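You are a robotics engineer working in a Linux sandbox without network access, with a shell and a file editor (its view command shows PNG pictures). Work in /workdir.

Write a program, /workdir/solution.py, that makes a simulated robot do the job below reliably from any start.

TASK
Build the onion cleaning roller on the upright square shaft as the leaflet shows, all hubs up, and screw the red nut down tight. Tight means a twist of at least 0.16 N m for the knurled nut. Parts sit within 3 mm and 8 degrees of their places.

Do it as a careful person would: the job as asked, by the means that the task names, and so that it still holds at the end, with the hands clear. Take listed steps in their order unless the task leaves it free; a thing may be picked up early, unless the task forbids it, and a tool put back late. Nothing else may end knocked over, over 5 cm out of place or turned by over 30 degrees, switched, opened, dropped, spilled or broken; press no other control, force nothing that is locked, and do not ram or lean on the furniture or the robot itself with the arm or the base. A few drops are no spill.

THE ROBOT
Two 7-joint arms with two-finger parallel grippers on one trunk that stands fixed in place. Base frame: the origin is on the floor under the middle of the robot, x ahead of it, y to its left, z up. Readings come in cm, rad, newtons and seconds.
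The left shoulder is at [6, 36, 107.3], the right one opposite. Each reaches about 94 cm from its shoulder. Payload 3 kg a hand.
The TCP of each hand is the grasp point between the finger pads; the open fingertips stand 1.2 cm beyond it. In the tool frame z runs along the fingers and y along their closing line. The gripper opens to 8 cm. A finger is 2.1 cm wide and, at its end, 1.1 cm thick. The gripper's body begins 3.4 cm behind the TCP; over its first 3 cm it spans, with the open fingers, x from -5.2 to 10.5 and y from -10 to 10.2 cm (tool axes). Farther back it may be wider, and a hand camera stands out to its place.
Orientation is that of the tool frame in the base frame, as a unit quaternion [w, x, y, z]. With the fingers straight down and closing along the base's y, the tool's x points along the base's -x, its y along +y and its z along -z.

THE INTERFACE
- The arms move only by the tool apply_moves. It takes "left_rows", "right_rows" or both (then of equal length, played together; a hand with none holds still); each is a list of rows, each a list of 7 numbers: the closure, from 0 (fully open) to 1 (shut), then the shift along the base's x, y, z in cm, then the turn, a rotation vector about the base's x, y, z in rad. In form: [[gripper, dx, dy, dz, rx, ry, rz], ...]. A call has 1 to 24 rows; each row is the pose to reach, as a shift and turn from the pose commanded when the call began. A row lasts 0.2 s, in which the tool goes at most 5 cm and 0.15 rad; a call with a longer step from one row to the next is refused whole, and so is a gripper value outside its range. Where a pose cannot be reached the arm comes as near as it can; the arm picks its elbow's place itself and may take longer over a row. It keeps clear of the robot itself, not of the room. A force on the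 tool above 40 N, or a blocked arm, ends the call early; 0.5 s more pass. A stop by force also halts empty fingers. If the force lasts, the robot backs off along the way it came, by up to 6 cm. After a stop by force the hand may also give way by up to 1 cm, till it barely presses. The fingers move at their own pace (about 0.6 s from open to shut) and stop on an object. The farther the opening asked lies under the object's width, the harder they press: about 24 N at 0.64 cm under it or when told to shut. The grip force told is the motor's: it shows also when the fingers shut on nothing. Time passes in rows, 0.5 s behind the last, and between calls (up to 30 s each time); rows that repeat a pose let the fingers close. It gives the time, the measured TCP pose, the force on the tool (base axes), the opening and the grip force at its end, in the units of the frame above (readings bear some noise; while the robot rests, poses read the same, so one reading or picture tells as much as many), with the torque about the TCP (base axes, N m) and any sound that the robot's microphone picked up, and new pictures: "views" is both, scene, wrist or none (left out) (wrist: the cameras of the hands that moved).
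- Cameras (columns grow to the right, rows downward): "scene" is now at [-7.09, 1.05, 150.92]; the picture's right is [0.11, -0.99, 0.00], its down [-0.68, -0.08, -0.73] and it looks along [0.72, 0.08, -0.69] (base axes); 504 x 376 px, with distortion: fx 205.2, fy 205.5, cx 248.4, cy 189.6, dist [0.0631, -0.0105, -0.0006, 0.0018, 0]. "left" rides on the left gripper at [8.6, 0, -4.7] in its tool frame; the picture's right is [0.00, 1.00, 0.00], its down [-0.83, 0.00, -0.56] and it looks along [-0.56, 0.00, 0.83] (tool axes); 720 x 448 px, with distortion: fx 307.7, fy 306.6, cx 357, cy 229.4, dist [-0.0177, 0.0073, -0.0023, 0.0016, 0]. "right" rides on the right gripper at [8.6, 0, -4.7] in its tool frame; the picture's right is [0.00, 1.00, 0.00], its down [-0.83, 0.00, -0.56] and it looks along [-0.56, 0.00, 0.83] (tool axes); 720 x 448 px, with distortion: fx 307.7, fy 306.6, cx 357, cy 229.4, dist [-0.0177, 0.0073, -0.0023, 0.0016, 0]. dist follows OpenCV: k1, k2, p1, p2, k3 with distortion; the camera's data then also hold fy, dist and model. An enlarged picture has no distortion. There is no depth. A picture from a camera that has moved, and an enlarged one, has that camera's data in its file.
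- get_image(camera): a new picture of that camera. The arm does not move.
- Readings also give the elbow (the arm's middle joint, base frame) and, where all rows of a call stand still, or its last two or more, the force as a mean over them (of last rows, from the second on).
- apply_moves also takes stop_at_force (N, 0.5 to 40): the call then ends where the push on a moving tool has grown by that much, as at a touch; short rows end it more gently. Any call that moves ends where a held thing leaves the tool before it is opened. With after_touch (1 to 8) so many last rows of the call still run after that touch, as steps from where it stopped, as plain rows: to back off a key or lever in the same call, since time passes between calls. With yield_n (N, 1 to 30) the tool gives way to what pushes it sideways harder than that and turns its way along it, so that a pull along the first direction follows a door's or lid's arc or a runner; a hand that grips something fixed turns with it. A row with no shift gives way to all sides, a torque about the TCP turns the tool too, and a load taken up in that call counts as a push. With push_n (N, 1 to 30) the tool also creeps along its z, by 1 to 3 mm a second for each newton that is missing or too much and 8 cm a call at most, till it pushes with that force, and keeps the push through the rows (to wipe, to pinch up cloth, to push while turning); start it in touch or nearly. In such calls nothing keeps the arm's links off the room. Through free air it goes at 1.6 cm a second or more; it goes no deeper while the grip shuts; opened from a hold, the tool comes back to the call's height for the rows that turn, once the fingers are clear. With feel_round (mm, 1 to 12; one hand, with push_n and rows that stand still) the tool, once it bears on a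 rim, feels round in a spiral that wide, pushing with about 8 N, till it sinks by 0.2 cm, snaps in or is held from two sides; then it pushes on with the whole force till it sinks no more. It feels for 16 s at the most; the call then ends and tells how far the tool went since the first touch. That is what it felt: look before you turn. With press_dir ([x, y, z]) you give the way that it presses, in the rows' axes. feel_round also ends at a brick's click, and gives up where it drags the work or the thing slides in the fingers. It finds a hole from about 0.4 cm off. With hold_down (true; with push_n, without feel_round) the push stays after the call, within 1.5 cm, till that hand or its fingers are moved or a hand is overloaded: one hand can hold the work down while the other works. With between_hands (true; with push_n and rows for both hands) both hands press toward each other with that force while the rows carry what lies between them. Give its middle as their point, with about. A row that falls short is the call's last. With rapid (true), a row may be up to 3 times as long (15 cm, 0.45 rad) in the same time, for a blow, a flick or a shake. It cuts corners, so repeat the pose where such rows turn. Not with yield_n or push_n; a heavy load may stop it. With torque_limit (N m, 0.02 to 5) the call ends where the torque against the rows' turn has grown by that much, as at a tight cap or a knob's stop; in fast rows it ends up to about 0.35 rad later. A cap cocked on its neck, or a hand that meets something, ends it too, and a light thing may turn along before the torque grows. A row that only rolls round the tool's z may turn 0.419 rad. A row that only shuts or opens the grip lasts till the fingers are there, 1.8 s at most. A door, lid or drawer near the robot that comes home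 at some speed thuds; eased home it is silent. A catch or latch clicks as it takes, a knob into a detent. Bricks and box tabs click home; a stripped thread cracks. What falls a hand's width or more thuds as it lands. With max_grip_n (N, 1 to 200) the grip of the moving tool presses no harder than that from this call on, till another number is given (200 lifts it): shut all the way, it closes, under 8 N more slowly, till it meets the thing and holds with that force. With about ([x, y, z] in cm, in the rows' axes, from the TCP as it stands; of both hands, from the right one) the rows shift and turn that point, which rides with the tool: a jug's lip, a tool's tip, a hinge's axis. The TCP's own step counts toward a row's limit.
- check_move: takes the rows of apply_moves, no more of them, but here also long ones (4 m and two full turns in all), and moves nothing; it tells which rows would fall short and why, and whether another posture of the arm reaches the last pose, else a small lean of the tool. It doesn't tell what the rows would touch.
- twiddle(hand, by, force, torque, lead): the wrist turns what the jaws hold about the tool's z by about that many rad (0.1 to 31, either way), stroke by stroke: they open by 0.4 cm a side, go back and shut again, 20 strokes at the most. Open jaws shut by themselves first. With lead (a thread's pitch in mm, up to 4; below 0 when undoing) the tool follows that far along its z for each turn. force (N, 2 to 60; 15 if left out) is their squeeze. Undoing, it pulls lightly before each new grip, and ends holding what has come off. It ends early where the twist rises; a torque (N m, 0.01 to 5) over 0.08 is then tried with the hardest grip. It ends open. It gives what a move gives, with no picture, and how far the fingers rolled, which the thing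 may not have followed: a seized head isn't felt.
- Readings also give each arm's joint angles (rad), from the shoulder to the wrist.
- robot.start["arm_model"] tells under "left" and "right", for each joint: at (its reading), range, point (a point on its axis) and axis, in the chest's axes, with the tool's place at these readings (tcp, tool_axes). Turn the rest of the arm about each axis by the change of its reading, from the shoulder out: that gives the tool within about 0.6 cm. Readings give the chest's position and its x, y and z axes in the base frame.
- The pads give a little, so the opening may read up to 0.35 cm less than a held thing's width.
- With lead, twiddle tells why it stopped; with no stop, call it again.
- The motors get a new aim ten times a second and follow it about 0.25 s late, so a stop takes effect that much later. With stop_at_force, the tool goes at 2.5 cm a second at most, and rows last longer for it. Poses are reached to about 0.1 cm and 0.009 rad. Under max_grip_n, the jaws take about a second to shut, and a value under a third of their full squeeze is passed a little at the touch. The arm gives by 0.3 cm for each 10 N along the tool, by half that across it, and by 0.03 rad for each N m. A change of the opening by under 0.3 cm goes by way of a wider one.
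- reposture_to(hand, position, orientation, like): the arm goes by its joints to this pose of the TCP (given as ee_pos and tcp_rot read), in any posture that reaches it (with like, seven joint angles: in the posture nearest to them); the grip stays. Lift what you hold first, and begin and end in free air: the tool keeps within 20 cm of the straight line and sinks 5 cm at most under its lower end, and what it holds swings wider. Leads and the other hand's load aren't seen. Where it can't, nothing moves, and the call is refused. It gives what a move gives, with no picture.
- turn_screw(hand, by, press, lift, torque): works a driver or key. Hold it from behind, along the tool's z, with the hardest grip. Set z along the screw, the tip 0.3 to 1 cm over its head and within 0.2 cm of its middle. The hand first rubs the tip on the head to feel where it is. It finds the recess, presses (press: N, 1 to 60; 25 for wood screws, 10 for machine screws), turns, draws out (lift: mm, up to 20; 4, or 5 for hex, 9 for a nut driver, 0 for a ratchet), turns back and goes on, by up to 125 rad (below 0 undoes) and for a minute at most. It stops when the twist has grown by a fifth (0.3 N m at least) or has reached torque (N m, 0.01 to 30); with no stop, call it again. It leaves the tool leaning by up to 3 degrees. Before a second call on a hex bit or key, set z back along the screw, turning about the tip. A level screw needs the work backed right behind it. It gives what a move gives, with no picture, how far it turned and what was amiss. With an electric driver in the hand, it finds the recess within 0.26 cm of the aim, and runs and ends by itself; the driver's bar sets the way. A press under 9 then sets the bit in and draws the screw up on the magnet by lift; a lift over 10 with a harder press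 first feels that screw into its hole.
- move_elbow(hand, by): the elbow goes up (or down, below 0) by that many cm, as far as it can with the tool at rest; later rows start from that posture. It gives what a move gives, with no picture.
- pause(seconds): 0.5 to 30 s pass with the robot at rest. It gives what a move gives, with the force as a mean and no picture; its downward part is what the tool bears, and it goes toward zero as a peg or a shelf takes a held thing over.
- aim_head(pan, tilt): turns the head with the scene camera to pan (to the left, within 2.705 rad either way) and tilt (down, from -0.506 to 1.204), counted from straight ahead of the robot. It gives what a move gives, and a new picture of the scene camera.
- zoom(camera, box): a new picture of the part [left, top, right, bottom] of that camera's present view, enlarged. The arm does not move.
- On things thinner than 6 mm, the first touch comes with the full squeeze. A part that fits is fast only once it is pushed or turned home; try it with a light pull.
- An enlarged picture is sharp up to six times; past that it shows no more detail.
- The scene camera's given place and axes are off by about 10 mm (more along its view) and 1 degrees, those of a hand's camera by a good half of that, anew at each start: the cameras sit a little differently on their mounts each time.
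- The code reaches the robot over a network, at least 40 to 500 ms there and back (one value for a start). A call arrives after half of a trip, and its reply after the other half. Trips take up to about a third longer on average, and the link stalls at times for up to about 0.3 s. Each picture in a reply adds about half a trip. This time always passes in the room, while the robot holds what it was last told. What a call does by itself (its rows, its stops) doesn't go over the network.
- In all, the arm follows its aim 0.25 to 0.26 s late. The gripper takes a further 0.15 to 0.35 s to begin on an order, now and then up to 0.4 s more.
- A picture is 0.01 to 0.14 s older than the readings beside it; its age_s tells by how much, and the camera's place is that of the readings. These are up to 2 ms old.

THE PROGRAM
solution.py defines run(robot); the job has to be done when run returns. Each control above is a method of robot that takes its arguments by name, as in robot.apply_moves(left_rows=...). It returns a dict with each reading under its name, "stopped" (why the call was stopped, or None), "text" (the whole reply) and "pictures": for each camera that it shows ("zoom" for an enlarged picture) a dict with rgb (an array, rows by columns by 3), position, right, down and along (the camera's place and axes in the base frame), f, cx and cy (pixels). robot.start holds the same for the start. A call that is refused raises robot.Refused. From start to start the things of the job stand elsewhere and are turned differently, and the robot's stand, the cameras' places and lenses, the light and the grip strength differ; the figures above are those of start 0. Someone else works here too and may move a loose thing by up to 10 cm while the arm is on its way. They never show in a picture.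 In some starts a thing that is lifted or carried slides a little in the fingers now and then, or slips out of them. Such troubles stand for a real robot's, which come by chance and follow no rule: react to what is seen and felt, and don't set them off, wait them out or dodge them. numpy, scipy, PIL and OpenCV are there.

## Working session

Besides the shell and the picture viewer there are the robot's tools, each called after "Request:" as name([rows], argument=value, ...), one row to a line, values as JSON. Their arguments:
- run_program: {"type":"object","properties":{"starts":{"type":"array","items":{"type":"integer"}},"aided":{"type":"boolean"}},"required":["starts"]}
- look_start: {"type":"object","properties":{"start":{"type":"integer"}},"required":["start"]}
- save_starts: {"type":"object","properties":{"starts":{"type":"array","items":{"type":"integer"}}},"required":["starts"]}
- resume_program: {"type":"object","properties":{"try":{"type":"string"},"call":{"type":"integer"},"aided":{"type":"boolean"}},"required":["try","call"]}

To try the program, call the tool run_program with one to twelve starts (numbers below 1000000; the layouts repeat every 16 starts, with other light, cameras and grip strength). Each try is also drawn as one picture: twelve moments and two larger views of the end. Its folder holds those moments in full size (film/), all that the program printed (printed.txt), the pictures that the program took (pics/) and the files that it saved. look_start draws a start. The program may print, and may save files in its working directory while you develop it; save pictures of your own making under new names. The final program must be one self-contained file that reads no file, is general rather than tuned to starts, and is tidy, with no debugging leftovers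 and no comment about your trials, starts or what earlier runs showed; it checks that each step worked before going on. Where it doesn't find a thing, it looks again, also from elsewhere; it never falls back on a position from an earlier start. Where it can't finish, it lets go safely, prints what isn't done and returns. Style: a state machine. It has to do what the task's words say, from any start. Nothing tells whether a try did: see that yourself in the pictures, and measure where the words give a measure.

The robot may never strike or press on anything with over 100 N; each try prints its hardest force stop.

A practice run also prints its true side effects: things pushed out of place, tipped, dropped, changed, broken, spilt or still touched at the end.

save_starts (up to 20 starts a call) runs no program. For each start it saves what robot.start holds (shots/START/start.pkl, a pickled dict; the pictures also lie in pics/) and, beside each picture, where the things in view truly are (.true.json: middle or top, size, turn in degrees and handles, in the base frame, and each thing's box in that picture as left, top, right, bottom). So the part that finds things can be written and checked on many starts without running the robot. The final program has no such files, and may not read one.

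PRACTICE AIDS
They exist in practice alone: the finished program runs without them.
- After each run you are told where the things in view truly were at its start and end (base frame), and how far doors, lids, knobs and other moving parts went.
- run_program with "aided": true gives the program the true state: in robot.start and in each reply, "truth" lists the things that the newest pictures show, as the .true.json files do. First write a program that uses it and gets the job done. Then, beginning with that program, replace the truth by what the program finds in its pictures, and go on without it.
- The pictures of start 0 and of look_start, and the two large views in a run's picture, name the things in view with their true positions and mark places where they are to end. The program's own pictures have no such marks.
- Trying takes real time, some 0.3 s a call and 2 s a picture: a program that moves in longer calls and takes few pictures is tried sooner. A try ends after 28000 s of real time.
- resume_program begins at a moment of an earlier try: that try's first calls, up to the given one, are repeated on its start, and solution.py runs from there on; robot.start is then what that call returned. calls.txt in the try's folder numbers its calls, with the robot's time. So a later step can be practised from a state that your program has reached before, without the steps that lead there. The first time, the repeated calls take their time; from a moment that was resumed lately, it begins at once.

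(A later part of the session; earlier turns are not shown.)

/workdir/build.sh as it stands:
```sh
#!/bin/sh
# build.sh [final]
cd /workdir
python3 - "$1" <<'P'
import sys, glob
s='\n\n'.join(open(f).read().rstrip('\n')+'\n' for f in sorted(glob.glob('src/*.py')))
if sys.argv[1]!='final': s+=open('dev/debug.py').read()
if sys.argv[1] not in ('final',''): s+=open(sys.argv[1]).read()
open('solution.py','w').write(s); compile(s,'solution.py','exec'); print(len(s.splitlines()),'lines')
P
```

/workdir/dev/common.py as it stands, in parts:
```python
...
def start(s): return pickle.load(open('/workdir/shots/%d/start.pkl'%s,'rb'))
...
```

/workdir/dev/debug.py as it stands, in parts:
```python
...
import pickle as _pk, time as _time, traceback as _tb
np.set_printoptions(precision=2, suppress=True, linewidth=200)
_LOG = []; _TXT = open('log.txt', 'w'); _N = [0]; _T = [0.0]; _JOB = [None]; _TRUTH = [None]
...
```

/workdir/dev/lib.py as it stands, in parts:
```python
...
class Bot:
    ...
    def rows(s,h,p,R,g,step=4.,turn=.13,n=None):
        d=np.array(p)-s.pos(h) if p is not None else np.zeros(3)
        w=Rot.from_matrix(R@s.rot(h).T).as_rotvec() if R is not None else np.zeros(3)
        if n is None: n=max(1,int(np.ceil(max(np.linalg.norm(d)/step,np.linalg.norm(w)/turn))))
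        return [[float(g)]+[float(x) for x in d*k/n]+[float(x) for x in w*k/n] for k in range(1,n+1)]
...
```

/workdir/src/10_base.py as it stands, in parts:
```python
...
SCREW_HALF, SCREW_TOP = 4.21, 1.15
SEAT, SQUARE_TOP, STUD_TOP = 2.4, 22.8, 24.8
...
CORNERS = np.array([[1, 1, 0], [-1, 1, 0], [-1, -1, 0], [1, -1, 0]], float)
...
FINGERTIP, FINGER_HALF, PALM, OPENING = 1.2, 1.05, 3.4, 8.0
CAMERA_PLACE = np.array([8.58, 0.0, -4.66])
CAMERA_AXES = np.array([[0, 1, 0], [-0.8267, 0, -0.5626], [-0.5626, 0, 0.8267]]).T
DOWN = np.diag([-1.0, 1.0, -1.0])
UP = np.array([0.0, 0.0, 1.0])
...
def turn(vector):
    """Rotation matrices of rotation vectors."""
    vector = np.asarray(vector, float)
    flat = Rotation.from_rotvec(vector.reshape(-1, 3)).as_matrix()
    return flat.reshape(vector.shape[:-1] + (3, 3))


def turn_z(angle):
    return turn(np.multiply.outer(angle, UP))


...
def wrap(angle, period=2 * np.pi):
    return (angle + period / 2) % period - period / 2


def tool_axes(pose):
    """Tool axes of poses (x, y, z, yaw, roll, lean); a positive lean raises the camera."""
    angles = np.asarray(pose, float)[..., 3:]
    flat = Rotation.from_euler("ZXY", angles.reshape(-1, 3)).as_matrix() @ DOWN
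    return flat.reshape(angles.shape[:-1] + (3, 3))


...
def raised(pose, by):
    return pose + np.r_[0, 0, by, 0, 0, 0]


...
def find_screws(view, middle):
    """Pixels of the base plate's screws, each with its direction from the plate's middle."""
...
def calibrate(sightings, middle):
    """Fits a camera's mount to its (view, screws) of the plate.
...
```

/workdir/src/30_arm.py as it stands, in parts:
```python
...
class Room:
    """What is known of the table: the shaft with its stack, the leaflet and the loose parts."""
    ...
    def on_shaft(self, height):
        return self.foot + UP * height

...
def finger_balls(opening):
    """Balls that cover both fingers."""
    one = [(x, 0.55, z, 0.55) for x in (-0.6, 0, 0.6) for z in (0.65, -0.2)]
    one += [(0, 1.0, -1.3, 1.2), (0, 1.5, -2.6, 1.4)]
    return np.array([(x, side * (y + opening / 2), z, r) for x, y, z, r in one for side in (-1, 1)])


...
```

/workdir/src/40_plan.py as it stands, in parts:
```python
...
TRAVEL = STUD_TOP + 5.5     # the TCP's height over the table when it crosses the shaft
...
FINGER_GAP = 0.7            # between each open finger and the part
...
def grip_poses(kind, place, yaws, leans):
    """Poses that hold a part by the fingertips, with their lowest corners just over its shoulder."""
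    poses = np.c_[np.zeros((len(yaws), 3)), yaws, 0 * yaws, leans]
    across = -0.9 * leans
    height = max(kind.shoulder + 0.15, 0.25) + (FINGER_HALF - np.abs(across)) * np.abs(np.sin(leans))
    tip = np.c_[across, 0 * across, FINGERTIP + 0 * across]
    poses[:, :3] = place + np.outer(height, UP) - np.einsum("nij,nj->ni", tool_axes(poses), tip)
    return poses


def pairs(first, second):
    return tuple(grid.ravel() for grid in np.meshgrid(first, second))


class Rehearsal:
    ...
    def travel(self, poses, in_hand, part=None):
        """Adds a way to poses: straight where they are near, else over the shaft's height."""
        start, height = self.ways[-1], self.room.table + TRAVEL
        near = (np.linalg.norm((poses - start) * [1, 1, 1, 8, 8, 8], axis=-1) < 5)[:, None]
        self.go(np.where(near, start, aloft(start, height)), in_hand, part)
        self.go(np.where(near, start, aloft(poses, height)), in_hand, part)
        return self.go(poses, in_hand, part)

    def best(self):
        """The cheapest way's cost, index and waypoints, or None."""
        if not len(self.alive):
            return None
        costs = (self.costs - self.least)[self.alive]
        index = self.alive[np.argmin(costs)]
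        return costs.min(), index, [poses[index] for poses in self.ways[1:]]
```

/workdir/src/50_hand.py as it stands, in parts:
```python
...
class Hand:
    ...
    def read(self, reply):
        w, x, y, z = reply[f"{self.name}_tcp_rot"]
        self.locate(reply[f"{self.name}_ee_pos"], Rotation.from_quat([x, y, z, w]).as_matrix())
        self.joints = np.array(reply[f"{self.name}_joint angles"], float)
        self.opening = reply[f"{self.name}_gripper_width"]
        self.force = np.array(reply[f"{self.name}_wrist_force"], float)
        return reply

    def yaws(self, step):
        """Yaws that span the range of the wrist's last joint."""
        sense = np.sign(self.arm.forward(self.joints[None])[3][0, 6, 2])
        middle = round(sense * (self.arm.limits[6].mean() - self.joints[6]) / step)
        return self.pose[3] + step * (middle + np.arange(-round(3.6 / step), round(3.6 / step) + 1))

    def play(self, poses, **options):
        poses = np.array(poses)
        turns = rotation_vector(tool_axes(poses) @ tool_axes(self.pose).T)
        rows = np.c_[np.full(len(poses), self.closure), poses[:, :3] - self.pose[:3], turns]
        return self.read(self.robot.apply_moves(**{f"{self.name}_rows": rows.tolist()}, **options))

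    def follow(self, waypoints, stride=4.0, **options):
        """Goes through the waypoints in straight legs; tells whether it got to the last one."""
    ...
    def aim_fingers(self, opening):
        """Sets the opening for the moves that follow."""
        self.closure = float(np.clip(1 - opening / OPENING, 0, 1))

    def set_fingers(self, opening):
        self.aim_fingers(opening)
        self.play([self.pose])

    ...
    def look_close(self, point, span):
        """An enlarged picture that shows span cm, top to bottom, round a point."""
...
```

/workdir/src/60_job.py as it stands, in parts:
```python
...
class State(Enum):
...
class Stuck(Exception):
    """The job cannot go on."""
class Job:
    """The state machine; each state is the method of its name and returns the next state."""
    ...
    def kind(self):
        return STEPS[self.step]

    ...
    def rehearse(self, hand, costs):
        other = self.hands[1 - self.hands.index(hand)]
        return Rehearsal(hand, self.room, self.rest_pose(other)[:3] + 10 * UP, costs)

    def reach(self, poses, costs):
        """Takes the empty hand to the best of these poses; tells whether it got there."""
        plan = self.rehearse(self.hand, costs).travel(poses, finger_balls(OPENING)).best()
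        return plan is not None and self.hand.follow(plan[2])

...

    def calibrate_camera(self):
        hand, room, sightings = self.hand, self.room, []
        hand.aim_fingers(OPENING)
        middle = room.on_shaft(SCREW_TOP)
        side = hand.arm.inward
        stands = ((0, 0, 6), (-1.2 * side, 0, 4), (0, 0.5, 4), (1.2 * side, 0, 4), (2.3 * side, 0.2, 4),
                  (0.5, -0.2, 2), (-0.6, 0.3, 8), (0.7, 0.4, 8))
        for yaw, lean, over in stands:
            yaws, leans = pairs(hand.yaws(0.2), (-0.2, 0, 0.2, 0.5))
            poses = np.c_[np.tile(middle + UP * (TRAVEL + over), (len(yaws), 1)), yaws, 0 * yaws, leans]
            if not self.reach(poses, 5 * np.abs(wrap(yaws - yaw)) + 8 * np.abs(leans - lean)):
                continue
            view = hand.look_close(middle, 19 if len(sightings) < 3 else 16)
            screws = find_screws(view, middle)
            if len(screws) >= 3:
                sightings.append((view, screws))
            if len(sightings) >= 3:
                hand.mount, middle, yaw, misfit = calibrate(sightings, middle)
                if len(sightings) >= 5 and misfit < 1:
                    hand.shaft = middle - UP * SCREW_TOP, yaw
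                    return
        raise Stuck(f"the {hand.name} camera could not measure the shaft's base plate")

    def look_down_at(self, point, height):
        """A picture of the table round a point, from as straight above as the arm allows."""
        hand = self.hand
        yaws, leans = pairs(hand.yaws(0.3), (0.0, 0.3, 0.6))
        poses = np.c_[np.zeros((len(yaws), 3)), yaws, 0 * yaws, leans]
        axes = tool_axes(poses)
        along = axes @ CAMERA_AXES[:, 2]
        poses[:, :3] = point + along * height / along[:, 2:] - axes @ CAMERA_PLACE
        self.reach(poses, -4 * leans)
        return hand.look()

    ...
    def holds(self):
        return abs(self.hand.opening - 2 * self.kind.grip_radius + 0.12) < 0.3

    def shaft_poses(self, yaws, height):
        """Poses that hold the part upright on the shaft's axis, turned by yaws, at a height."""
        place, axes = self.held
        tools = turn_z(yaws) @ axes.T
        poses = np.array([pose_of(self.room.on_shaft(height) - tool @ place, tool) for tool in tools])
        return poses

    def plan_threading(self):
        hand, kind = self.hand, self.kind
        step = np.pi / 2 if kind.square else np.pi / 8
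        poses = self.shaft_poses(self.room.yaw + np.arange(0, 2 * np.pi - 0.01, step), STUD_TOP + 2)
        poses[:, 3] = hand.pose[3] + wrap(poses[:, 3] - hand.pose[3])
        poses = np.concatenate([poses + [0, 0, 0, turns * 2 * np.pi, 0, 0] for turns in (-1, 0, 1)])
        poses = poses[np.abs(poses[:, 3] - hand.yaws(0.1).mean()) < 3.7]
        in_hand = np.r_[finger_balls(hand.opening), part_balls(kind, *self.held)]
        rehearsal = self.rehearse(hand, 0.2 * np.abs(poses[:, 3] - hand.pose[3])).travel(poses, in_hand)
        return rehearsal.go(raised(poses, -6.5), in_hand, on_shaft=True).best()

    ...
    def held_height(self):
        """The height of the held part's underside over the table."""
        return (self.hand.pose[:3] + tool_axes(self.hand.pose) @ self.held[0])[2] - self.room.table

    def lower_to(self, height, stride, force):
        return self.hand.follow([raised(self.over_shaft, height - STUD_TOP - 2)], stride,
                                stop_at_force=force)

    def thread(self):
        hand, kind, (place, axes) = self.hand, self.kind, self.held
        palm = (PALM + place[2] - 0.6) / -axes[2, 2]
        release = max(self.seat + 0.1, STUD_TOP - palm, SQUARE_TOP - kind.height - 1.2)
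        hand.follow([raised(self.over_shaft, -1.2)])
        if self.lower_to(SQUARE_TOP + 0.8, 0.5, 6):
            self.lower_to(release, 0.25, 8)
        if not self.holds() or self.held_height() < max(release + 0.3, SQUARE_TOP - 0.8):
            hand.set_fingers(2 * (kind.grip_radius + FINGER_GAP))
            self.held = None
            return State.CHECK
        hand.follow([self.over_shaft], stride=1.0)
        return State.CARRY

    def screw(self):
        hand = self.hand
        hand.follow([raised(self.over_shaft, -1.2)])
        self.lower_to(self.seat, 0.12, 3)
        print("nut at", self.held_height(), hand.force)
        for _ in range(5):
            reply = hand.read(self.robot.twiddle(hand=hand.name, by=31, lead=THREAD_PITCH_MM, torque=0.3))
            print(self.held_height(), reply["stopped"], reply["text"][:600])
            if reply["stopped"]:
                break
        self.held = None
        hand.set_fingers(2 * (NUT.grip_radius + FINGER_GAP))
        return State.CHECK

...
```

```bash
cd /workdir/runs/007_start0 && cut -c1-260 log.txt | head -110
```

```text
   0    0.0 FIND_SHAFT 0 ball bearing
   0    0.0   find_plate [67.5  4.5 74. ] 1.6
   0    0.0   find_board [86.5   1.   73.1   0.03] 5.0
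   1    8.2    move right 4 {} [43.9, -36.03, 115.37] F [-0.3, 0.3, 1.1] w 7.99 q [-0.01 -0.57  0.01  2.41  0.01  1.3  -0.01]  
   1    8.2    plan 108 / 148 (np.float64(-1.43), np.float64(1.5), array([ 67.5 ,   4.5 , 110.55,   0.  ,   0.  ,   0.  ]))
   2   10.6    move left 7 {} [67.42, 4.49, 110.47] F [0.8, -0.3, -0.2] w 7.99 q [ 0.35  0.45  0.16  1.37 -0.07  1.33  0.51]  
   3   10.6   screws 4
   3   10.6    plan 109 / 148 (np.float64(-1.32), np.float64(1.5), array([ 67.5 ,   4.5 , 108.55,   1.2 ,   0.  ,   0.  ]))
   4   14.1    move left 10 {} [67.51, 4.5, 108.53] F [-0.3, 0.5, 0.7] w 7.99 q [ 0.47  0.45 -0.    1.41  0.    1.28  1.67]  
   5   14.1   screws 4
   5   14.1    plan 108 / 148 (np.float64(1.11), np.float64(1.5), array([ 67.5 ,   4.5 , 108.55,  -0.  ,  -0.  ,   0.2 ]))
   6   17.8    move left 11 {} [67.48, 4.49, 108.51] F [0.0, 0.2, 1.0] w 7.99 q [ 0.33  0.62  0.18  1.13 -0.01  1.58  0.48]  
   7   17.8   screws 4
   7   17.8   calibrate (array([-0.41,  0.13,  0.14, -0.01, -0.01,  0.01]), array([67.54,  4.01, 75.32]), np.float64(-0.0007465506277416136), np.float64(0.02337608510143241)) 0.0
   7   17.8    plan 106 / 148 (np.float64(-1.3), np.float64(1.5), array([ 67.54,   4.01, 109.62,  -1.2 ,  -0.  ,   0.  ]))
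   8   21.5    move left 11 {} [67.5, 4.02, 109.71] F [0.4, 0.3, 0.6] w 7.99 q [ 0.23  0.47  0.34  1.37 -0.16  1.32 -0.64]  
   9   21.5   screws 4
   9   21.5   calibrate (array([-0.43,  0.24,  0.24, -0.01, -0.01,  0.01]), array([67.53,  4.03, 75.25]), np.float64(-0.0005085188831383028), np.float64(0.10179999163742082)) 0.1
   9   21.5    plan 107 / 148 (np.float64(-0.86), np.float64(1.5), array([ 67.53,   4.03, 109.55,  -2.2 ,  -0.  ,   0.2 ]))
  10   24.8    move left 9 {} [67.48, 4.04, 109.55] F [-1.0, -0.1, -0.5] w 7.99 q [ 0.2   0.47  0.43  1.41 -0.4   1.32 -1.51]  
  11   24.8   screws 2
  11   24.8   calibrate (array([-0.43,  0.24,  0.24, -0.01, -0.01,  0.01]), array([67.53,  4.03, 75.25]), np.float64(-0.0005085180568991242), np.float64(0.10179998666637857)) 0.1
  11   24.8    plan 100 / 148 (np.float64(-0.6), np.float64(1.5), array([ 67.53,   4.03, 107.55,   0.4 ,   0.  ,  -0.2 ]))
  12   30.3    move left 20 {} [67.55, 4.03, 107.53] F [-0.5, 0.0, -0.5] w 7.99 q [ 0.45  0.38  0.08  1.58 -0.21  1.07  1.02]  
  13   30.3   screws 3
  13   30.3   calibrate (array([-0.52,  0.29,  0.32, -0.01, -0.01,  0.01]), array([67.53,  4.03, 75.19]), np.float64(0.0003022691334034174), np.float64(0.11804698314722373)) 0.1
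  13   30.3 SURVEY 0 ball bearing
  13   30.3    plan 42 / 75 (np.float64(-3.73), np.float64(1.5), array([ 74.87,  28.78, 107.34,   1.6 ,   0.  ,   0.6 ]))
  14   34.1    move left 12 {} [74.78, 28.84, 107.32] F [-0.2, -0.2, 0.9] w 7.99 q [-0.03  0.46 -0.02  1.49  0.64  1.28  1.34]  
  15   34.1   parts [('yellow', 90.0, 31.9, 0.96), ('yellow', 63.2, 34.4, 0.95), ('blue', 74.6, 33.8, 0.93), ('blue', 77.4, 15.5, 0.92), ('blue', 62.7, 18.1, 0.88)] 1.5
  15   34.1    plan 17 / 75 (np.float64(-3.83), np.float64(1.5), array([ 75.4 ,   8.79, 107.34,   1.6 ,   0.  ,   0.6 ]))
  16   38.3    move left 7 {} [75.37, 8.46, 107.37] F [-0.4, -0.3, -0.2] w 7.99 q [0.21 0.55 0.07 1.38 0.61 1.11 1.61]  
  17   38.3   parts [('ball', 72.2, -17.5, 1.2), ('ball', 69.5, -6.6, 1.19), ('end', 79.9, -16.5, 1.0), ('end', 78.1, -7.2, 1.0), ('blue', 62.8, 17.9, 0.93), ('blue', 77.5, 15.2, 0.93), ('white', 59.9, -19.5, 0.92), ('white', 66.7, -21.4, 0.92), ('white', 63.8
  18   43.7    move left 14 {} [43.97, 36.03, 116.41] F [0.1, 1.1, 0.7] w 7.99 q [ 0.1  -0.57 -0.08  2.38 -0.04  1.33  0.04]  
  18   43.7    plan 85 / 148 (np.float64(-1.17), np.float64(1.5), array([ 67.53,   4.03, 111.49,   0.  ,   0.  ,   0.  ]))
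  19   47.4    move right 13 {} [67.62, 4.06, 111.53] F [0.6, -0.2, 0.6] w 7.99 q [ 0.39  0.67  0.32  1.   -0.2   1.49  0.66]  
  20   47.4   screws 4
  20   47.4    plan 78 / 148 (np.float64(-0.66), np.float64(0.84), array([ 67.53,   4.03, 109.49,  -1.2 ,  -0.  ,   0.  ]))
  21   51.0    move right 10 {} [67.62, 4.12, 109.55] F [0.8, 0.2, 0.0] w 7.99 q [ 0.49  0.65  0.14  1.07 -0.08  1.43  1.81]  
  22   51.0   screws 4
  22   51.0    plan 75 / 148 (np.float64(3.04), np.float64(1.15), array([ 67.53,   4.03, 109.49,   0.  ,   0.  ,   0.  ]))
  23   54.4    move right 10 {} [67.54, 4.01, 109.41] F [-0.2, -0.4, 0.6] w 7.99 q [ 0.39  0.65  0.3   1.08 -0.18  1.43  0.66]  
  24   54.4   screws 4
  24   54.4   calibrate (array([0.07, 1.06, 0.16, 0.01, 0.01, 0.01]), array([67.44,  4.02, 75.97]), np.float64(-0.001080940508298116), np.float64(0.1046553913307946)) 0.0
  24   54.4    plan 79 / 148 (np.float64(-1.32), np.float64(1.5), array([ 67.44,   4.02, 110.27,   1.2 ,   0.  ,   0.  ]))
  25   57.9    move right 10 {} [67.5, 3.99, 110.31] F [0.0, -0.2, -0.1] w 7.99 q [ 0.29  0.68  0.46  1.06 -0.28  1.46 -0.5 ]  
  26   57.9   screws 4
  26   57.9   calibrate (array([ 0.09,  0.44,  1.1 ,  0.01,  0.01, -0.  ]), array([67.44,  4.01, 74.83]), np.float64(0.005117641587644341), np.float64(0.1134705288923783)) 0.1
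  26   57.9    plan 83 / 148 (np.float64(-0.84), np.float64(1.5), array([ 67.44,   4.01, 109.13,   2.2 ,   0.  ,   0.2 ]))
  27   61.3    move right 9 {} [67.43, 4.07, 109.11] F [0.3, 0.3, -0.5] w 7.99 q [ 0.28  0.7   0.58  1.1  -0.56  1.48 -1.39]  
  28   61.3   screws 2
  28   61.3   calibrate (array([ 0.09,  0.44,  1.1 ,  0.01,  0.01, -0.  ]), array([67.44,  4.01, 74.83]), np.float64(0.005117798874640121), np.float64(0.11346972965083069)) 0.1
  28   61.3    plan 80 / 148 (np.float64(-0.74), np.float64(1.5), array([ 67.44,   4.01, 107.13,   0.6 ,   0.  ,  -0.2 ]))
  29   65.6    move right 14 {} [67.51, 3.99, 107.18] F [-0.9, -0.2, 0.0] w 7.99 q [ 0.25  0.5   0.41  1.46 -0.23  1.02  0.1 ]  
  30   65.6   screws 2
  30   65.6   calibrate (array([ 0.09,  0.44,  1.1 ,  0.01,  0.01, -0.  ]), array([67.44,  4.01, 74.83]), np.float64(0.005117829656039182), np.float64(0.11346941001465893)) 0.1
  30   65.6    plan 86 / 148 (np.float64(0.56), np.float64(0.5), array([ 67.44,   4.01, 113.13,  -0.6 ,  -0.  ,   0.2 ]))
  31   69.3    move right 11 {} [67.55, 4.01, 113.13] F [0.4, -0.1, 0.4] w 7.99 q [ 0.42  0.85  0.26  0.64 -0.01  1.75  1.2 ]  
  32   69.3   screws 3
  32   69.3   calibrate (array([0.17, 0.67, 0.76, 0.01, 0.  , 0.01]), array([67.44,  4.01, 75.25]), np.float64(-0.0017909762431090885), np.float64(0.0988862411086302)) 0.1
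  32   69.3    plan 26 / 75 (np.float64(-2.96), np.float64(0.8), array([ 75.02, -20.19, 107.34,  -1.8 ,  -0.  ,   0.6 ]))
  33   73.0    move right 11 {} [75.12, -20.2, 107.36] F [-0.7, -0.4, 0.3] w 7.99 q [-0.02  0.4   0.15  1.61  0.61  1.    1.62]  
  34   73.0   parts [('ball', 72.0, -17.4, 1.13), ('ball', 69.3, -6.5, 1.07), ('drive', 86.3, -28.1, 1.0), ('knurled', 75.9, -28.2, 1.0), ('end', 78.0, -7.7, 1.0), ('end', 79.8, -17.0, 1.0), ('white', 63.8, -14.0, 0.92), ('white', 62.6, -26.9, 0.92), ('white',
  34   73.0   find_board [85.75  0.75 74.1   0.  ] 1.0
  34   73.0 APPROACH 0 ball bearing
  34   73.0    plan 34 / 148 (np.float64(-1.25), np.float64(1.5), array([69.53, -6.56, 75.49, -0.8 , -0.  ,  0.  ]))
  34   73.0    plan 34 / 148 (np.float64(-1.25), np.float64(1.5), array([69.53, -6.56, 75.49, -0.8 , -0.  ,  0.  ]))
  35   80.4    move right 17 {} [69.42, -6.46, 82.42] F [-0.1, 0.0, 0.1] w 5.58 q [ 0.3   0.78  0.15  1.57 -0.15  0.8   1.32]  
  36   80.4   parts [('ball', 69.4, -6.6, 1.16), ('end', 78.4, -15.4, 0.98), ('white', 62.3, -7.0, 0.93), ('white', 63.7, -13.8, 0.92), ('end', 76.7, -7.0, 0.78)] 0.2
  36   80.4   fit ball bearing place [69.33 -6.57 74.1 ] moved [-0.05 -0.01  0.  ] turn [0. 0. 0.] score 0.80 1.9
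  36   80.4 GRIP 0 ball bearing
  37   84.2    move right 3 {} [69.51, -6.65, 77.99] F [0.4, 0.1, 0.0] w 5.58 q [ 0.29  0.87  0.16  1.55 -0.18  0.74  1.33]  
  38   86.5    move right 8 {'stop_at_force': 6} [69.32, -6.56, 75.57] F [0.3, -0.5, -0.1] w 5.58 q [ 0.31  0.92  0.15  1.53 -0.18  0.71  1.35]  
  39   88.1    move right 1 {} [69.32, -6.57, 75.58] F [0.3, -0.2, 0.3] w 4.01 q [ 0.31  0.92  0.15  1.53 -0.18  0.71  1.35]  
  40   89.2    move right 2 {} [69.34, -6.59, 79.08] F [1.3, 0.1, -0.7] w 4.01 q [ 0.3   0.84  0.15  1.56 -0.17  0.75  1.34]  
  40   89.2 CARRY 0 ball bearing
  40   89.2    plan 15 / 19 (np.float64(-0.62), np.float64(0.81), array([67.44,  4.02, 95.88, -0.81, -0.  , -0.  ]))
  41   92.9    move right 14 {} [67.41, 4.02, 102.29] F [-1.3, 0.4, -0.5] w 4.01 q [ 0.41  0.66  0.24  1.25 -0.16  1.25  1.46]  
  42   92.9   fit ball bearing place [ 67.57   3.63 100.58] moved [ 0.22 -0.38 -0.2 ] turn [-0.19 -1.37  0.  ] score 0.61 1.8
  42   92.9    plan 15 / 19 (np.float64(-0.49), np.float64(0.81), array([67.04,  4.15, 96.09, -0.02, -0.02,  0.02]))
  42   92.9 CARRY 0 ball bearing
  42   92.9    plan 15 / 19 (np.float64(-0.49), np.float64(0.81), array([67.04,  4.15, 96.09, -0.02, -0.02,  0.02]))
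  43   98.2    move right 11 {} [67.03, 4.17, 102.74] F [0.0, -0.3, -0.3] w 4.01 q [ 0.35  0.68  0.35  1.22 -0.23  1.31  0.72]  
  44   98.2   fit ball bearing place [ 67.34   4.02 101.06] moved [-0.05  0.01  0.02] turn [ 0.01  0.07 -0.  ] score 0.63 1.8
  44   98.2    plan 15 / 19 (np.float64(-0.78), np.float64(0.81), array([67.09,  4.14, 96.07, -0.02, -0.02,  0.02]))
  44   98.2 THREAD 0 ball bearing
  45  101.6    move right 2 {} [67.19, 4.16, 101.34] F [-0.2, 0.3, 0.0] w 4.01 q [ 0.34  0.68  0.35  1.26 -0.23  1.26  0.71]  
  46  103.2    move right 5 {'stop_at_force': 6} [67.11, 4.1, 99.33] F [1.3, -0.6, -0.7] w 4.01 q [ 0.35  0.7   0.34  1.27 -0.24  1.24  0.72]  
  47  105.4    move right 14 {'stop_at_force': 8} [67.25, 4.07, 98.56] F [1.0, -0.7, 0.1] w 4.01 q [ 0.35  0.7   0.33  1.29 -0.24  1.21  0.72] stopped in row 7 (right hand): the force on the tool changed by as much as was asked; the commanded pose now lies on 
  48  107.2    move right 6 {} [66.9, 4.19, 102.58] F [-0.4, 1.0, -0.1] w 4.01 q [ 0.35  0.68  0.34  1.23 -0.22  1.3   0.71]  
  48  107.2 CARRY 0 ball bearing
  48  107.2    plan 15 / 19 (np.float64(-0.78), np.float64(0.8), array([67.09,  4.14, 96.07, -0.02, -0.02,  0.02]))
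  49  108.5    move right 2 {} [67.09, 4.21, 102.51] F [0.0, 0.4, -0.7] w 4.01 q [ 0.36  0.68  0.34  1.22 -0.22  1.31  0.71]  
  50  108.5   fit ball bearing place [ 67.43   4.1  100.86] moved [ 0.02  0.   -0.01] turn [-0.08  0.11 -0.  ] score 0.63 1.7
  50  108.5    plan 15 / 19 (np.float64(-0.73), np.float64(0.76), array([67.07,  4.13, 96.08, -0.02, -0.02,  0.01]))
  50  108.5 THREAD 0 ball bearing
  51  111.7    move right 2 {} [67.16, 4.01, 101.37] F [-0.6, -0.1, -1.0] w 4.01 q [ 0.35  0.68  0.34  1.26 -0.22  1.26  0.71]  
  52  113.6    move right 6 {'stop_at_force': 6} [67.04, 4.16, 99.37] F [-0.4, -0.6, -1.0] w 4.01 q [ 0.35  0.69  0.33  1.28 -0.23  1.22  0.72]  
  53  115.6    move right 14 {'stop_at_force': 8} [67.13, 4.08, 98.67] F [2.3, -1.1, 1.3] w 4.01 q [ 0.36  0.7   0.33  1.29 -0.24  1.21  0.72] stopped in row 7 (right hand): the force on the tool changed by as much as was asked; the commanded pose now lies on 
  54  117.3    move right 5 {} [66.93, 4.2, 102.49] F [0.2, 0.4, -1.1] w 4.01 q [ 0.36  0.67  0.33  1.23 -0.21  1.29  0.71]  
  54  117.3 CARRY 0 ball bearing
  54  117.3    plan 15 / 19 (np.float64(-0.68), np.float64(0.7), array([67.07,  4.13, 96.08, -0.02, -0.02,  0.01]))
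  55  118.6    move right 2 {} [67.03, 4.12, 102.68] F [-0.3, -0.2, -0.7] w 4.01 q [ 0.36  0.67  0.33  1.24 -0.21  1.28  0.71]  
  56  118.6   fit ball bearing place [ 67.41   3.96 100.97] moved [-0.02 -0.    0.01] turn [-0.24 -0.32  0.01] score 0.63 1.8
  56  118.6    plan 15 / 19 (np.float64(-0.78), np.float64(0.81), array([67.09,  4.13, 96.06, -0.02, -0.01,  0.02]))
  56  118.6 THREAD 0 ball bearing
  57  122.0    move right 2 {} [67.16, 4.17, 101.32] F [-0.6, 1.0, -0.3] w 4.01 q [ 0.36  0.69  0.33  1.24 -0.21  1.27  0.71]  
  58  123.7    move right 5 {'stop_at_force': 6} [67.07, 4.18, 99.32] F [0.2, -0.5, -1.0] w 4.01 q [ 0.36  0.7   0.33  1.28 -0.22  1.23  0.71]  
  59  125.8    move right 14 {'stop_at_force': 8} [67.25, 4.06, 98.57] F [1.6, -1.1, 0.6] w 4.01 q [ 0.36  0.7   0.32  1.29 -0.22  1.2   0.72] stopped in row 7 (right hand): the force on the tool changed by as much as was asked; the commanded pose now lies on 
  60  127.5    move right 5 {} [66.92, 4.2, 102.47] F [0.3, -0.1, -1.9] w 4.01 q [ 0.36  0.68  0.33  1.22 -0.21  1.31  0.7 ]  
```

```bash
cd /workdir && grep -m1 "stopped in row" runs/007_start0/log.txt; head -5 runs/007_start0/calls.txt | cut -c1-300; python3 - <<'E'
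p='/workdir/src/40_plan.py'; s=open(p).read()
s=s.replace('''def pairs(first, second):''','''def viewpoints(points, yaws, tilts, aims, heights):
    """Poses whose camera, at heights over the points, sees them along aims in its own frame."""
    tools = turn(tilts) @ turn_z(yaws) @ DOWN
    rays = np.einsum("nij,nj->ni", tools @ CAMERA_AXES, aims)
    places = points + rays * (heights / np.minimum(rays[:, 2], -0.1))[:, None] - tools @ CAMERA_PLACE
    poses = np.c_[places, Rotation.from_matrix(tools @ DOWN).as_euler("ZXY")]
    poses[:, 3] = yaws + wrap(poses[:, 3] - yaws)
    return poses


def information(poses, points):
    """What seeing the points from each pose tells of the camera's mount and of their own place."""
    tools = tool_axes(poses)
    axes = tools @ CAMERA_AXES
    local = (points - (poses[:, :3] + tools @ CAMERA_PLACE)[:, None]) @ axes
    square = np.sum(local ** 2, -1)[..., None, None]
    across = (np.eye(3) - local[..., None] * local[..., None, :] / square) / np.sqrt(square)
    slopes = np.concatenate([across, np.cross(across, local[..., None, :]) / 10,
                             across @ np.swapaxes(axes, 1, 2)[:, None]], -1)
    return np.einsum("npij,npik->njk", slopes, slopes) / 3e-4 ** 2


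def pairs(first, second):''')
open(p,'w').write(s)

p='/workdir/src/60_job.py'; s=open(p).read()
old=s[s.index('    def calibrate_camera'):s.index('    def look_down_at')]
new='''    def calibrate_camera(self):
        """Looks at the base plate's screws from the poses that tell most about the camera's mount."""
        hand, room, sightings = self.hand, self.room, []
        random, count = np.random.default_rng(0), 600
        middle, known = room.on_shaft(SCREW_TOP), np.eye(9)
        hand.aim_fingers(OPENING)
        for _ in range(12):
            bold = min(len(sightings) + 1, 3) / 3
            poses = viewpoints(middle, random.choice(hand.yaws(0.1), count),
                               random.uniform(-0.55, 0.55, (count, 3)) * [bold, bold, 0],
                               random.uniform((-0.6, -0.45, 1), (0.6, 0.1, 1), (count, 3)),
                               random.uniform(30, 46, count))
            eyes = poses[:, :3] + tool_axes(poses) @ CAMERA_PLACE - middle
            poses = poses[(poses[:, 2] > room.table + TRAVEL + 4 * (len(sightings) < 3))
                          & (np.hypot(eyes[:, 0], eyes[:, 1]) < 0.6 * bold * eyes[:, 2])]
            screws = middle + CORNERS * SCREW_HALF
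            doubt = np.trace(np.linalg.inv(known + information(poses, screws)), axis1=1, axis2=2)
            if not self.reach(poses, 8 * np.log(doubt)):
                continue
            view = hand.look_close(middle, 19 if len(sightings) < 3 else 16)
            found = find_screws(view, middle)
            if len(found) >= 3:
                sightings.append((view, found))
                known = known + information(hand.pose[None], screws)[0]
            if len(sightings) >= 3:
                hand.mount, middle, yaw, misfit = calibrate(sightings, middle)
                if len(sightings) >= 7 and misfit < 1:
                    hand.shaft = middle - UP * SCREW_TOP, yaw
                    return
        raise Stuck(f"the {hand.name} camera could not measure the shaft's base plate")

'''
s=s.replace(old,new)
old=s[s.index('        poses = np.c_[np.zeros((len(yaws), 3)), yaws, 0 * yaws, leans]\n        axes = tool_axes(poses)'):s.index('        self.reach(poses, -4 * leans)')]
new='''        tilts = turn_z(yaws)[:, :, 1] * leans[:, None]
        poses = viewpoints(point, yaws, tilts, np.tile(UP, (len(yaws), 1)), height)
'''
s=s.replace(old,new)
old=s[s.index('    def lower_to'):s.index('    def screw')]
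new='''    def lower_to(self, height, stride, force):
        """Lowers the held part straight down; tells whether it got there untouched."""
        return self.hand.follow([raised(self.hand.pose, height - self.held_height())], stride,
                                stop_at_force=force)

    def thread(self):
        hand, kind, (place, axes) = self.hand, self.kind, self.held
        palm = (PALM + place[2] - 0.6) / -axes[2, 2]
        release = max(self.seat + 0.1, STUD_TOP - palm, SQUARE_TOP - kind.height - 1.2)
        deep_enough = max(release + 0.3, SQUARE_TOP - 0.8)
        hand.follow([raised(self.over_shaft, -1.2)])
        if self.lower_to(SQUARE_TOP + 0.8, 0.5, 6):
            hand.look_close(self.room.on_shaft(STUD_TOP), 7)
            print(self.step, "aim", hand.pose[:2] - self.over_shaft[:2], hand.pose[3:] - self.over_shaft[3:])
            for _ in range(4):
                if self.lower_to(release, 0.25, 8) or self.held_height() < deep_enough:
                    break
            hand.look_close(self.room.on_shaft(STUD_TOP), 7)
            print("   on", hand.pose[:2] - self.over_shaft[:2], hand.force, self.held_height())
        if not self.holds() or self.held_height() < deep_enough:
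            hand.set_fingers(2 * (kind.grip_radius + FINGER_GAP))
            self.held = None
            return State.CHECK
        hand.follow([self.over_shaft], stride=1.0)
        return State.CARRY

'''
s=s.replace(old,new)
s=s.replace('''        rehearsal = self.rehearse(hand, 0.2 * np.abs(poses[:, 3] - hand.pose[3])).travel(poses, in_hand)''','''        rehearsal = self.rehearse(hand, 0.6 * np.abs(poses[:, 3] - hand.pose[3])).travel(poses, in_hand)''')
s=s.replace('''        step = np.pi / 2 if kind.square else np.pi / 8
        poses = self.shaft_poses(self.room.yaw + np.arange(0, 2 * np.pi - 0.01, step), STUD_TOP + 2)
''','''        now = tool_axes(hand.pose) @ self.held[1]
        first, ways = (self.room.yaw, 4) if kind.square else (np.arctan2(now[1, 0], now[0, 0]), 16)
        poses = self.shaft_poses(first + np.arange(ways) * 2 * np.pi / ways, STUD_TOP + 2)
''')
s=s.replace('''rehearsal = self.rehearse(hand, 0.6 * np.abs(poses[:, 3] - hand.pose[3])).travel(poses, in_hand)''','''there = np.linalg.norm((poses - hand.pose)[:, :4] * [1, 1, 1, 8], axis=1) < 2.5
        rehearsal = self.rehearse(hand, -2.0 * there).travel(poses, in_hand)''')
open(p,'w').write(s)

p='/workdir/src/50_hand.py'; s=open(p).read()
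s=s.replace('''        return self.read(self.robot.apply_moves(**{f"{self.name}_rows": rows.tolist()}, **options))
''','''        reply = self.read(self.robot.apply_moves(**{f"{self.name}_rows": rows.tolist()}, **options))
        if not reply["stopped"] and np.abs((self.pose - poses[-1]) * [1, 1, 1, 10, 10, 10]).max() < 0.3:
            self.pose = poses[-1]
        return reply
''')
open(p,'w').write(s)
E
cat > dev/t5.py <<'E'
from common import *
L=pickle.load(open('/workdir/dev/layouts.pkl','rb'))
class R: pass
for s,hn in [(0,0),(0,1),(14,1),(15,1)]:
    r=R(); r.start=start(s); job=Job(r); P,B=L[s]; P=P.copy(); P[2]=74; B=B.copy(); B[2]=74
    room=job.room=Room(P); room.board=B; hand=job.hands[hn]
    random, count = np.random.default_rng(0), 600
    middle, known = room.on_shaft(SCREW_TOP), np.eye(9)
    for k in range(8):
            bold = min(k + 1, 3) / 3; t=time.time()
            poses = viewpoints(middle, random.choice(hand.yaws(0.1), count),
                               random.uniform(-0.55, 0.55, (count, 3)) * [bold, bold, 0],
                               random.uniform((-0.6, -0.45, 1), (0.6, 0.1, 1), (count, 3)),
                               random.uniform(30, 46, count))
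            eyes = poses[:, :3] + tool_axes(poses) @ CAMERA_PLACE - middle
            poses = poses[(poses[:, 2] > room.table + TRAVEL + 4 * (k < 3))
                          & (np.hypot(eyes[:, 0], eyes[:, 1]) < 0.6 * bold * eyes[:, 2])]
            screws = middle + CORNERS * SCREW_HALF
            doubt = np.trace(np.linalg.inv(known + information(poses, screws)), axis1=1, axis2=2)
            re=job.rehearse(hand,8*np.log(doubt)).travel(poses,finger_balls(8)); b=re.best()
            if b is None: print('none',len(poses)); continue
            hand.pose=poses[b[1]]; hand.joints=re.joints[b[1]]
            known=known+information(hand.pose[None],screws)[0]
            print(s,hn,len(poses),len(re.alive),hand.pose,np.sqrt(np.diag(np.linalg.inv(known)))*10,round(time.time()-t,1))
E
cd dev && python3 t5.py
```

```text
  47  105.4    move right 14 {'stop_at_force': 8} [67.25, 4.07, 98.56] F [1.0, -0.7, 0.1] w 4.01 q [ 0.35  0.7   0.33  1.29 -0.24  1.21  0.72] stopped in row 7 (right hand): the force on the tool changed by as much as was asked; the commanded pose now lies on the row's line, as far along as the tool got 
1 8.2 s apply_moves
2 10.6 s apply_moves
3 10.8 s zoom
4 14.1 s apply_moves
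5 14.3 s zoom
0 0 11 8 [ 70.35   9.67 109.57   0.3   -0.01   0.17] [7.38 7.34 7.11 1.   0.96 0.4  7.36 7.38 7.09] 0.1
0 0 51 35 [ 64.72  -0.13 110.79   0.46  -0.42  -0.19] [4.76 3.12 4.39 0.28 0.25 0.15 3.01 5.81 2.81] 0.2
0 0 92 47 [ 59.46  16.33 108.35  -0.42   0.43  -0.1 ] [0.54 0.48 0.32 0.12 0.12 0.08 0.25 0.24 0.24] 0.3
0 0 158 83 [ 74.78  14.57 106.98  -3.4   -0.25   0.12] [0.32 0.38 0.13 0.1  0.07 0.03 0.06 0.06 0.19] 0.4
0 0 153 78 [ 64.77  11.4  104.31  -0.56   0.49   0.2 ] [0.28 0.25 0.11 0.07 0.06 0.03 0.06 0.06 0.16] 0.4
0 0 164 79 [ 62.07   4.28 105.68   1.16   0.33  -0.09] [0.22 0.22 0.09 0.06 0.05 0.02 0.04 0.04 0.15] 0.4
0 0 173 82 [ 53.55   8.54 114.5    0.86  -0.26   0.01] [0.21 0.17 0.08 0.04 0.05 0.02 0.04 0.04 0.13] 0.5
0 0 167 72 [ 53.35  13.98 116.56  -0.13   0.46  -0.05] [0.17 0.15 0.08 0.04 0.04 0.02 0.04 0.04 0.13] 0.5
0 1 7 3 [ 59.66   6.92 110.37   3.9   -0.08   0.09] [7.28 7.26 7.12 0.84 0.78 0.41 7.3  7.27 7.09] 0.1
0 1 67 27 [ 68.39   1.13 113.69   3.49   0.3    0.1 ] [1.08 1.92 6.87 0.29 0.21 0.13 4.05 2.73 5.17] 0.2
0 1 107 26 [ 63.12  -4.24 108.74   2.55   0.3    0.26] [0.6  0.58 0.48 0.16 0.13 0.08 0.14 0.15 0.53] 0.2
0 1 164 66 [ 74.31  -6.69 111.32   2.74  -0.68   0.25] [0.45 0.43 0.1  0.11 0.09 0.03 0.1  0.1  0.22] 0.3
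0 1 152 44 [ 64.65 -12.9  117.31   2.62  -0.37  -0.07] [0.4  0.24 0.1  0.06 0.08 0.02 0.09 0.07 0.19] 0.3
0 1 165 48 [ 66.86  -1.28 108.82   1.62  -0.18  -0.08] [0.29 0.23 0.09 0.06 0.06 0.02 0.05 0.05 0.17] 0.4
0 1 164 64 [ 70.03   1.94 104.6    1.87  -0.48   0.21] [0.24 0.19 0.08 0.05 0.05 0.02 0.04 0.04 0.15] 0.2
0 1 157 37 [ 67.53 -18.19 113.62   0.16   0.03   0.36] [0.2  0.17 0.07 0.04 0.04 0.02 0.03 0.04 0.12] 0.2
14 1 9 8 [ 62.84 -10.25 108.96   0.9    0.06   0.13] [7.31 7.29 7.12 0.93 0.86 0.42 7.3  7.33 7.09] 0.1
14 1 64 45 [ 70.89 -19.17 113.07   1.64  -0.23   0.36] [1.69 1.1  6.93 0.27 0.21 0.1  2.8  1.85 6.25] 0.2
14 1 108 64 [ 63.39 -14.55 110.11   1.46  -0.49   0.08] [0.77 0.5  0.33 0.15 0.16 0.09 0.25 0.32 0.32] 0.2
14 1 166 106 [ 64.92 -29.25 107.89   3.16   0.23  -0.02] [0.44 0.36 0.15 0.1  0.1  0.04 0.06 0.06 0.26] 0.3
14 1 152 105 [ 69.59 -29.64 115.69   1.66   0.29   0.02] [0.32 0.25 0.11 0.06 0.07 0.03 0.06 0.06 0.19] 0.4
14 1 167 113 [ 70.39 -21.26 106.13  -1.83   0.36   0.46] [0.26 0.2  0.09 0.05 0.06 0.03 0.04 0.04 0.16] 0.2
14 1 175 109 [ 56.14 -22.45 104.32   0.95   0.54  -0.28] [0.22 0.16 0.08 0.04 0.05 0.03 0.03 0.04 0.13] 0.3
14 1 170 105 [ 61.11   2.72 115.67   3.84  -0.16  -0.15] [0.19 0.16 0.07 0.04 0.04 0.02 0.03 0.03 0.1 ] 0.2
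15 1 7 1 [ 58.55  15.65 110.31   4.    -0.07   0.09] [7.28 7.26 7.12 0.82 0.78 0.4  7.29 7.27 7.09] 0.0
15 1 65 14 [ 67.57  -1.88 108.52   3.78   0.1    0.37] [4.93 2.   4.92 0.31 0.16 0.11 1.55 5.81 3.93] 0.1
15 1 110 19 [ 60.47   5.6  108.49   2.44   0.27   0.29] [0.59 0.75 0.46 0.19 0.13 0.06 0.13 0.09 0.57] 0.2
15 1 165 37 [ 60.76   5.4  105.93   0.07  -0.34   0.17] [0.35 0.43 0.19 0.1  0.08 0.04 0.06 0.06 0.31] 0.2
15 1 145 33 [ 65.89  -2.96 113.11  -0.06   0.38   0.19] [0.33 0.25 0.13 0.06 0.07 0.03 0.04 0.05 0.19] 0.2
15 1 165 26 [ 61.72  13.41 106.52   0.64   0.23   0.01] [0.27 0.24 0.1  0.06 0.06 0.03 0.03 0.04 0.17] 0.2
15 1 164 32 [ 56.38   1.18 115.55   0.43  -0.22  -0.09] [0.22 0.2  0.09 0.05 0.05 0.02 0.03 0.04 0.15] 0.1
15 1 159 22 [ 48.71  11.87 116.71  -0.78   0.68   0.02] [0.2  0.17 0.08 0.04 0.04 0.02 0.03 0.03 0.12] 0.2
```

```bash
cd /workdir && sed -i 's|bold = min(len(sightings) + 1, 3) / 3|bold = min(len(sightings) + 2, 4) / 4|; s|if len(sightings) >= 7 and misfit < 1|if len(sightings) >= 6 and misfit < 1|' src/60_job.py && sed -i 's/^np.set_printoptions(precision=2/np.set_printoptions(legacy="1.25", precision=2/' dev/debug.py && ./build.sh
```

```text
1265 lines
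```

Request:
run_program(starts=[0], aided=true)

```text
start 0: the program ran to its end; ended at 687 s after 330 calls; force stops 0; side effects: star nut on the floor; picture: runs/008_start0/film.png
truly, at the start (base frame, cm): ball bearing middle [69.4, -6.5, 74.6], turned -62.0 degrees; end flange middle [78.1, -7.4, 74.6], turned -111.0 degrees; blue star middle [62.5, 18.1, 74.9], turned -75.0 degrees; white spacer middle [62.4, -7.1, 74.5], turned -69.0 degrees; yellow star middle [63.0, 34.5, 74.9], turned -83.0 degrees; white spacer middle [63.8, -14.0, 74.5], turned -104.0 degrees; blue star middle [74.4, 34.0, 74.9], turned -77.0 degrees; white spacer middle [59.9, -19.5, 74.5], turned -85.0 degrees; yellow star middle [90.0, 32.0, 74.9], turned -78.0 degrees; white spacer middle [62.6, -27.0, 74.5], turned -94.0 degrees; blue star middle [77.3, 15.4, 74.9], turned -49.0 degrees; end flange middle [79.9, -16.9, 74.6], turned -96.0 degrees; ball bearing middle [72.1, -17.4, 74.6], turned -86.0 degrees; white spacer middle [66.7, -21.5, 74.5], turned -89.0 degrees; drive pulley middle [86.4, -28.0, 74.8], turned -63.0 degrees; knurled nut middle [76.0, -28.2, 74.8], turned 94.0 degrees
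truly, at the end (base frame, cm): ball bearing middle [67.5, 4.0, 77.0], turned -72.0 degrees; end flange middle [67.5, 4.0, 78.2], turned -90.0 degrees; blue star middle [67.5, 4.1, 79.8], turned -90.0 degrees; white spacer middle [67.5, 4.1, 84.1], turned -65.0 degrees; yellow star middle [67.5, 4.1, 82.7], turned -89.0 degrees; white spacer middle [67.5, 4.1, 81.2], turned -80.0 degrees; blue star middle [67.5, 4.0, 91.3], turned -90.0 degrees; white spacer middle [67.5, 4.0, 87.0], turned -69.0 degrees; yellow star middle [67.5, 4.1, 88.4], turned -90.0 degrees; white spacer middle [67.5, 4.0, 95.2], turned -72.0 degrees; blue star middle [67.5, 4.0, 85.5], turned 0.0 degrees; end flange middle [67.5, 4.1, 92.8], turned -90.0 degrees; ball bearing middle [67.5, 4.0, 94.1], turned -65.0 degrees; white spacer middle [67.5, 4.1, 89.9], turned -74.0 degrees; drive pulley middle [67.5, 4.0, 96.6], turned -89.0 degrees; knurled nut middle [14.2, 66.6, 1.6], turned -130.0 degrees
0 aim [-0.05 -0.02] [-0.  0. -0.]
   on [0.05 0.1 ] [ 3.7  2.7 -1.1] 20.407007805187916
1 aim [ 0.03 -0.05] [-0. -0.  0.]
   on [0.02 0.01] [-0.9  0.2 -1.4] 20.343124230022866
2 aim [0.02 0.02] [0.   0.01 0.  ]
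   on [0.05 0.04] [-0.5  0.  -0.6] 19.820316483505295
3 aim [-0.01 -0.06] [ 0.01 -0.   -0.  ]
   on [-0.02  0.05] [2.9 4.6 1.1] 20.583975414098603
4 aim [0.03 0.06] [-0.   -0.01  0.  ]
   on [0.04 0.07] [1.3 0.7 0.2] 19.875442908181185
5 aim [ 0.04 -0.11] [-0. -0. -0.]
   on [0.06 0.18] [ 2.5  6.  -2. ] 21.407707489455618
6 aim [0.06 0.04] [ 0. -0. -0.]
   on [0.06 0.04] [ 0.1  0.4 -0.1] 19.822413772238164
7 aim [-0.    0.04] [-0.  0.  0.]
   on [0.05 0.11] [2.7 0.8 1.6] 20.580937646726454
8 aim [ 0.05 -0.04] [ 0.   -0.01 -0.  ]
   on [ 0.   -0.05] [-0.8  0.2 -1. ] 19.89205839580896
9 aim [ 0.02 -0.03] [ 0. -0.  0.]
   on [0.1  0.05] [2.6 3.2 1.8] 20.52978378083303
10 aim [0.12 0.02] [ 0. -0. -0.]
   on [0.11 0.04] [-0.6  0.4  0.4] 19.787494460180227
11 aim [0.03 0.1 ] [0. 0. 0.]
   on [0.01 0.06] [ 0.6 -0.2 -0.2] 20.319538308637476
12 aim [-0.07  0.01] [ 0.  0. -0.]
   on [0.04 0.08] [ 3.9  2.4 -1.3] 21.70551640618916
13 aim [ 0.1  -0.08] [ 0. -0. -0.]
   on [0.14 0.04] [1.7 3.1 1.5] 21.042958192385584
14 aim [-0.01  0.16] [-0.01  0.    0.  ]
   on [-0.02  0.08] [-3.5 -4.4  1.1] 21.90334666661049
nut at 24.431337663177274 [ 0.5 -0.2  0.6]
24.10552068432395 the grip shut on nothing t: 678.3
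left_ee_pos: [43.95, 35.99, 116.25]
left_tcp_rot: [-0.001, 0.016, 1.0, 0.001]
left_wrist_force: [0.3, -0.5, 0.6]
left_mean force: [0.16, 0.16, 0.15]
left_wrist_torque: [0.03, -0.01, 0.0]
left_gripper_width: 4.58
left_grasp_force: 0.0
left_joint angles: [0.672, -0.674, -0.525, 2.374, -0.326, 1.386, 0.278]
left_elbow: [-2.53, 48.09, 136.44]
right_ee_pos: [67.89, 3.92, 100.23]
right_tcp_rot: [0.001, 0.819, -0.574, 0.024]
right_wrist_force: [-0.2, 1.0, -0.9]
right_mean force: [-0.04, -0.11, 0.04]
right_wrist_torque: [-0.02, 0.02, 0.0]
right_gripper_width: 0.0
right_grasp_force: 9.2
right_
calls 330 sim 686.5 real 885 cpu 122
```

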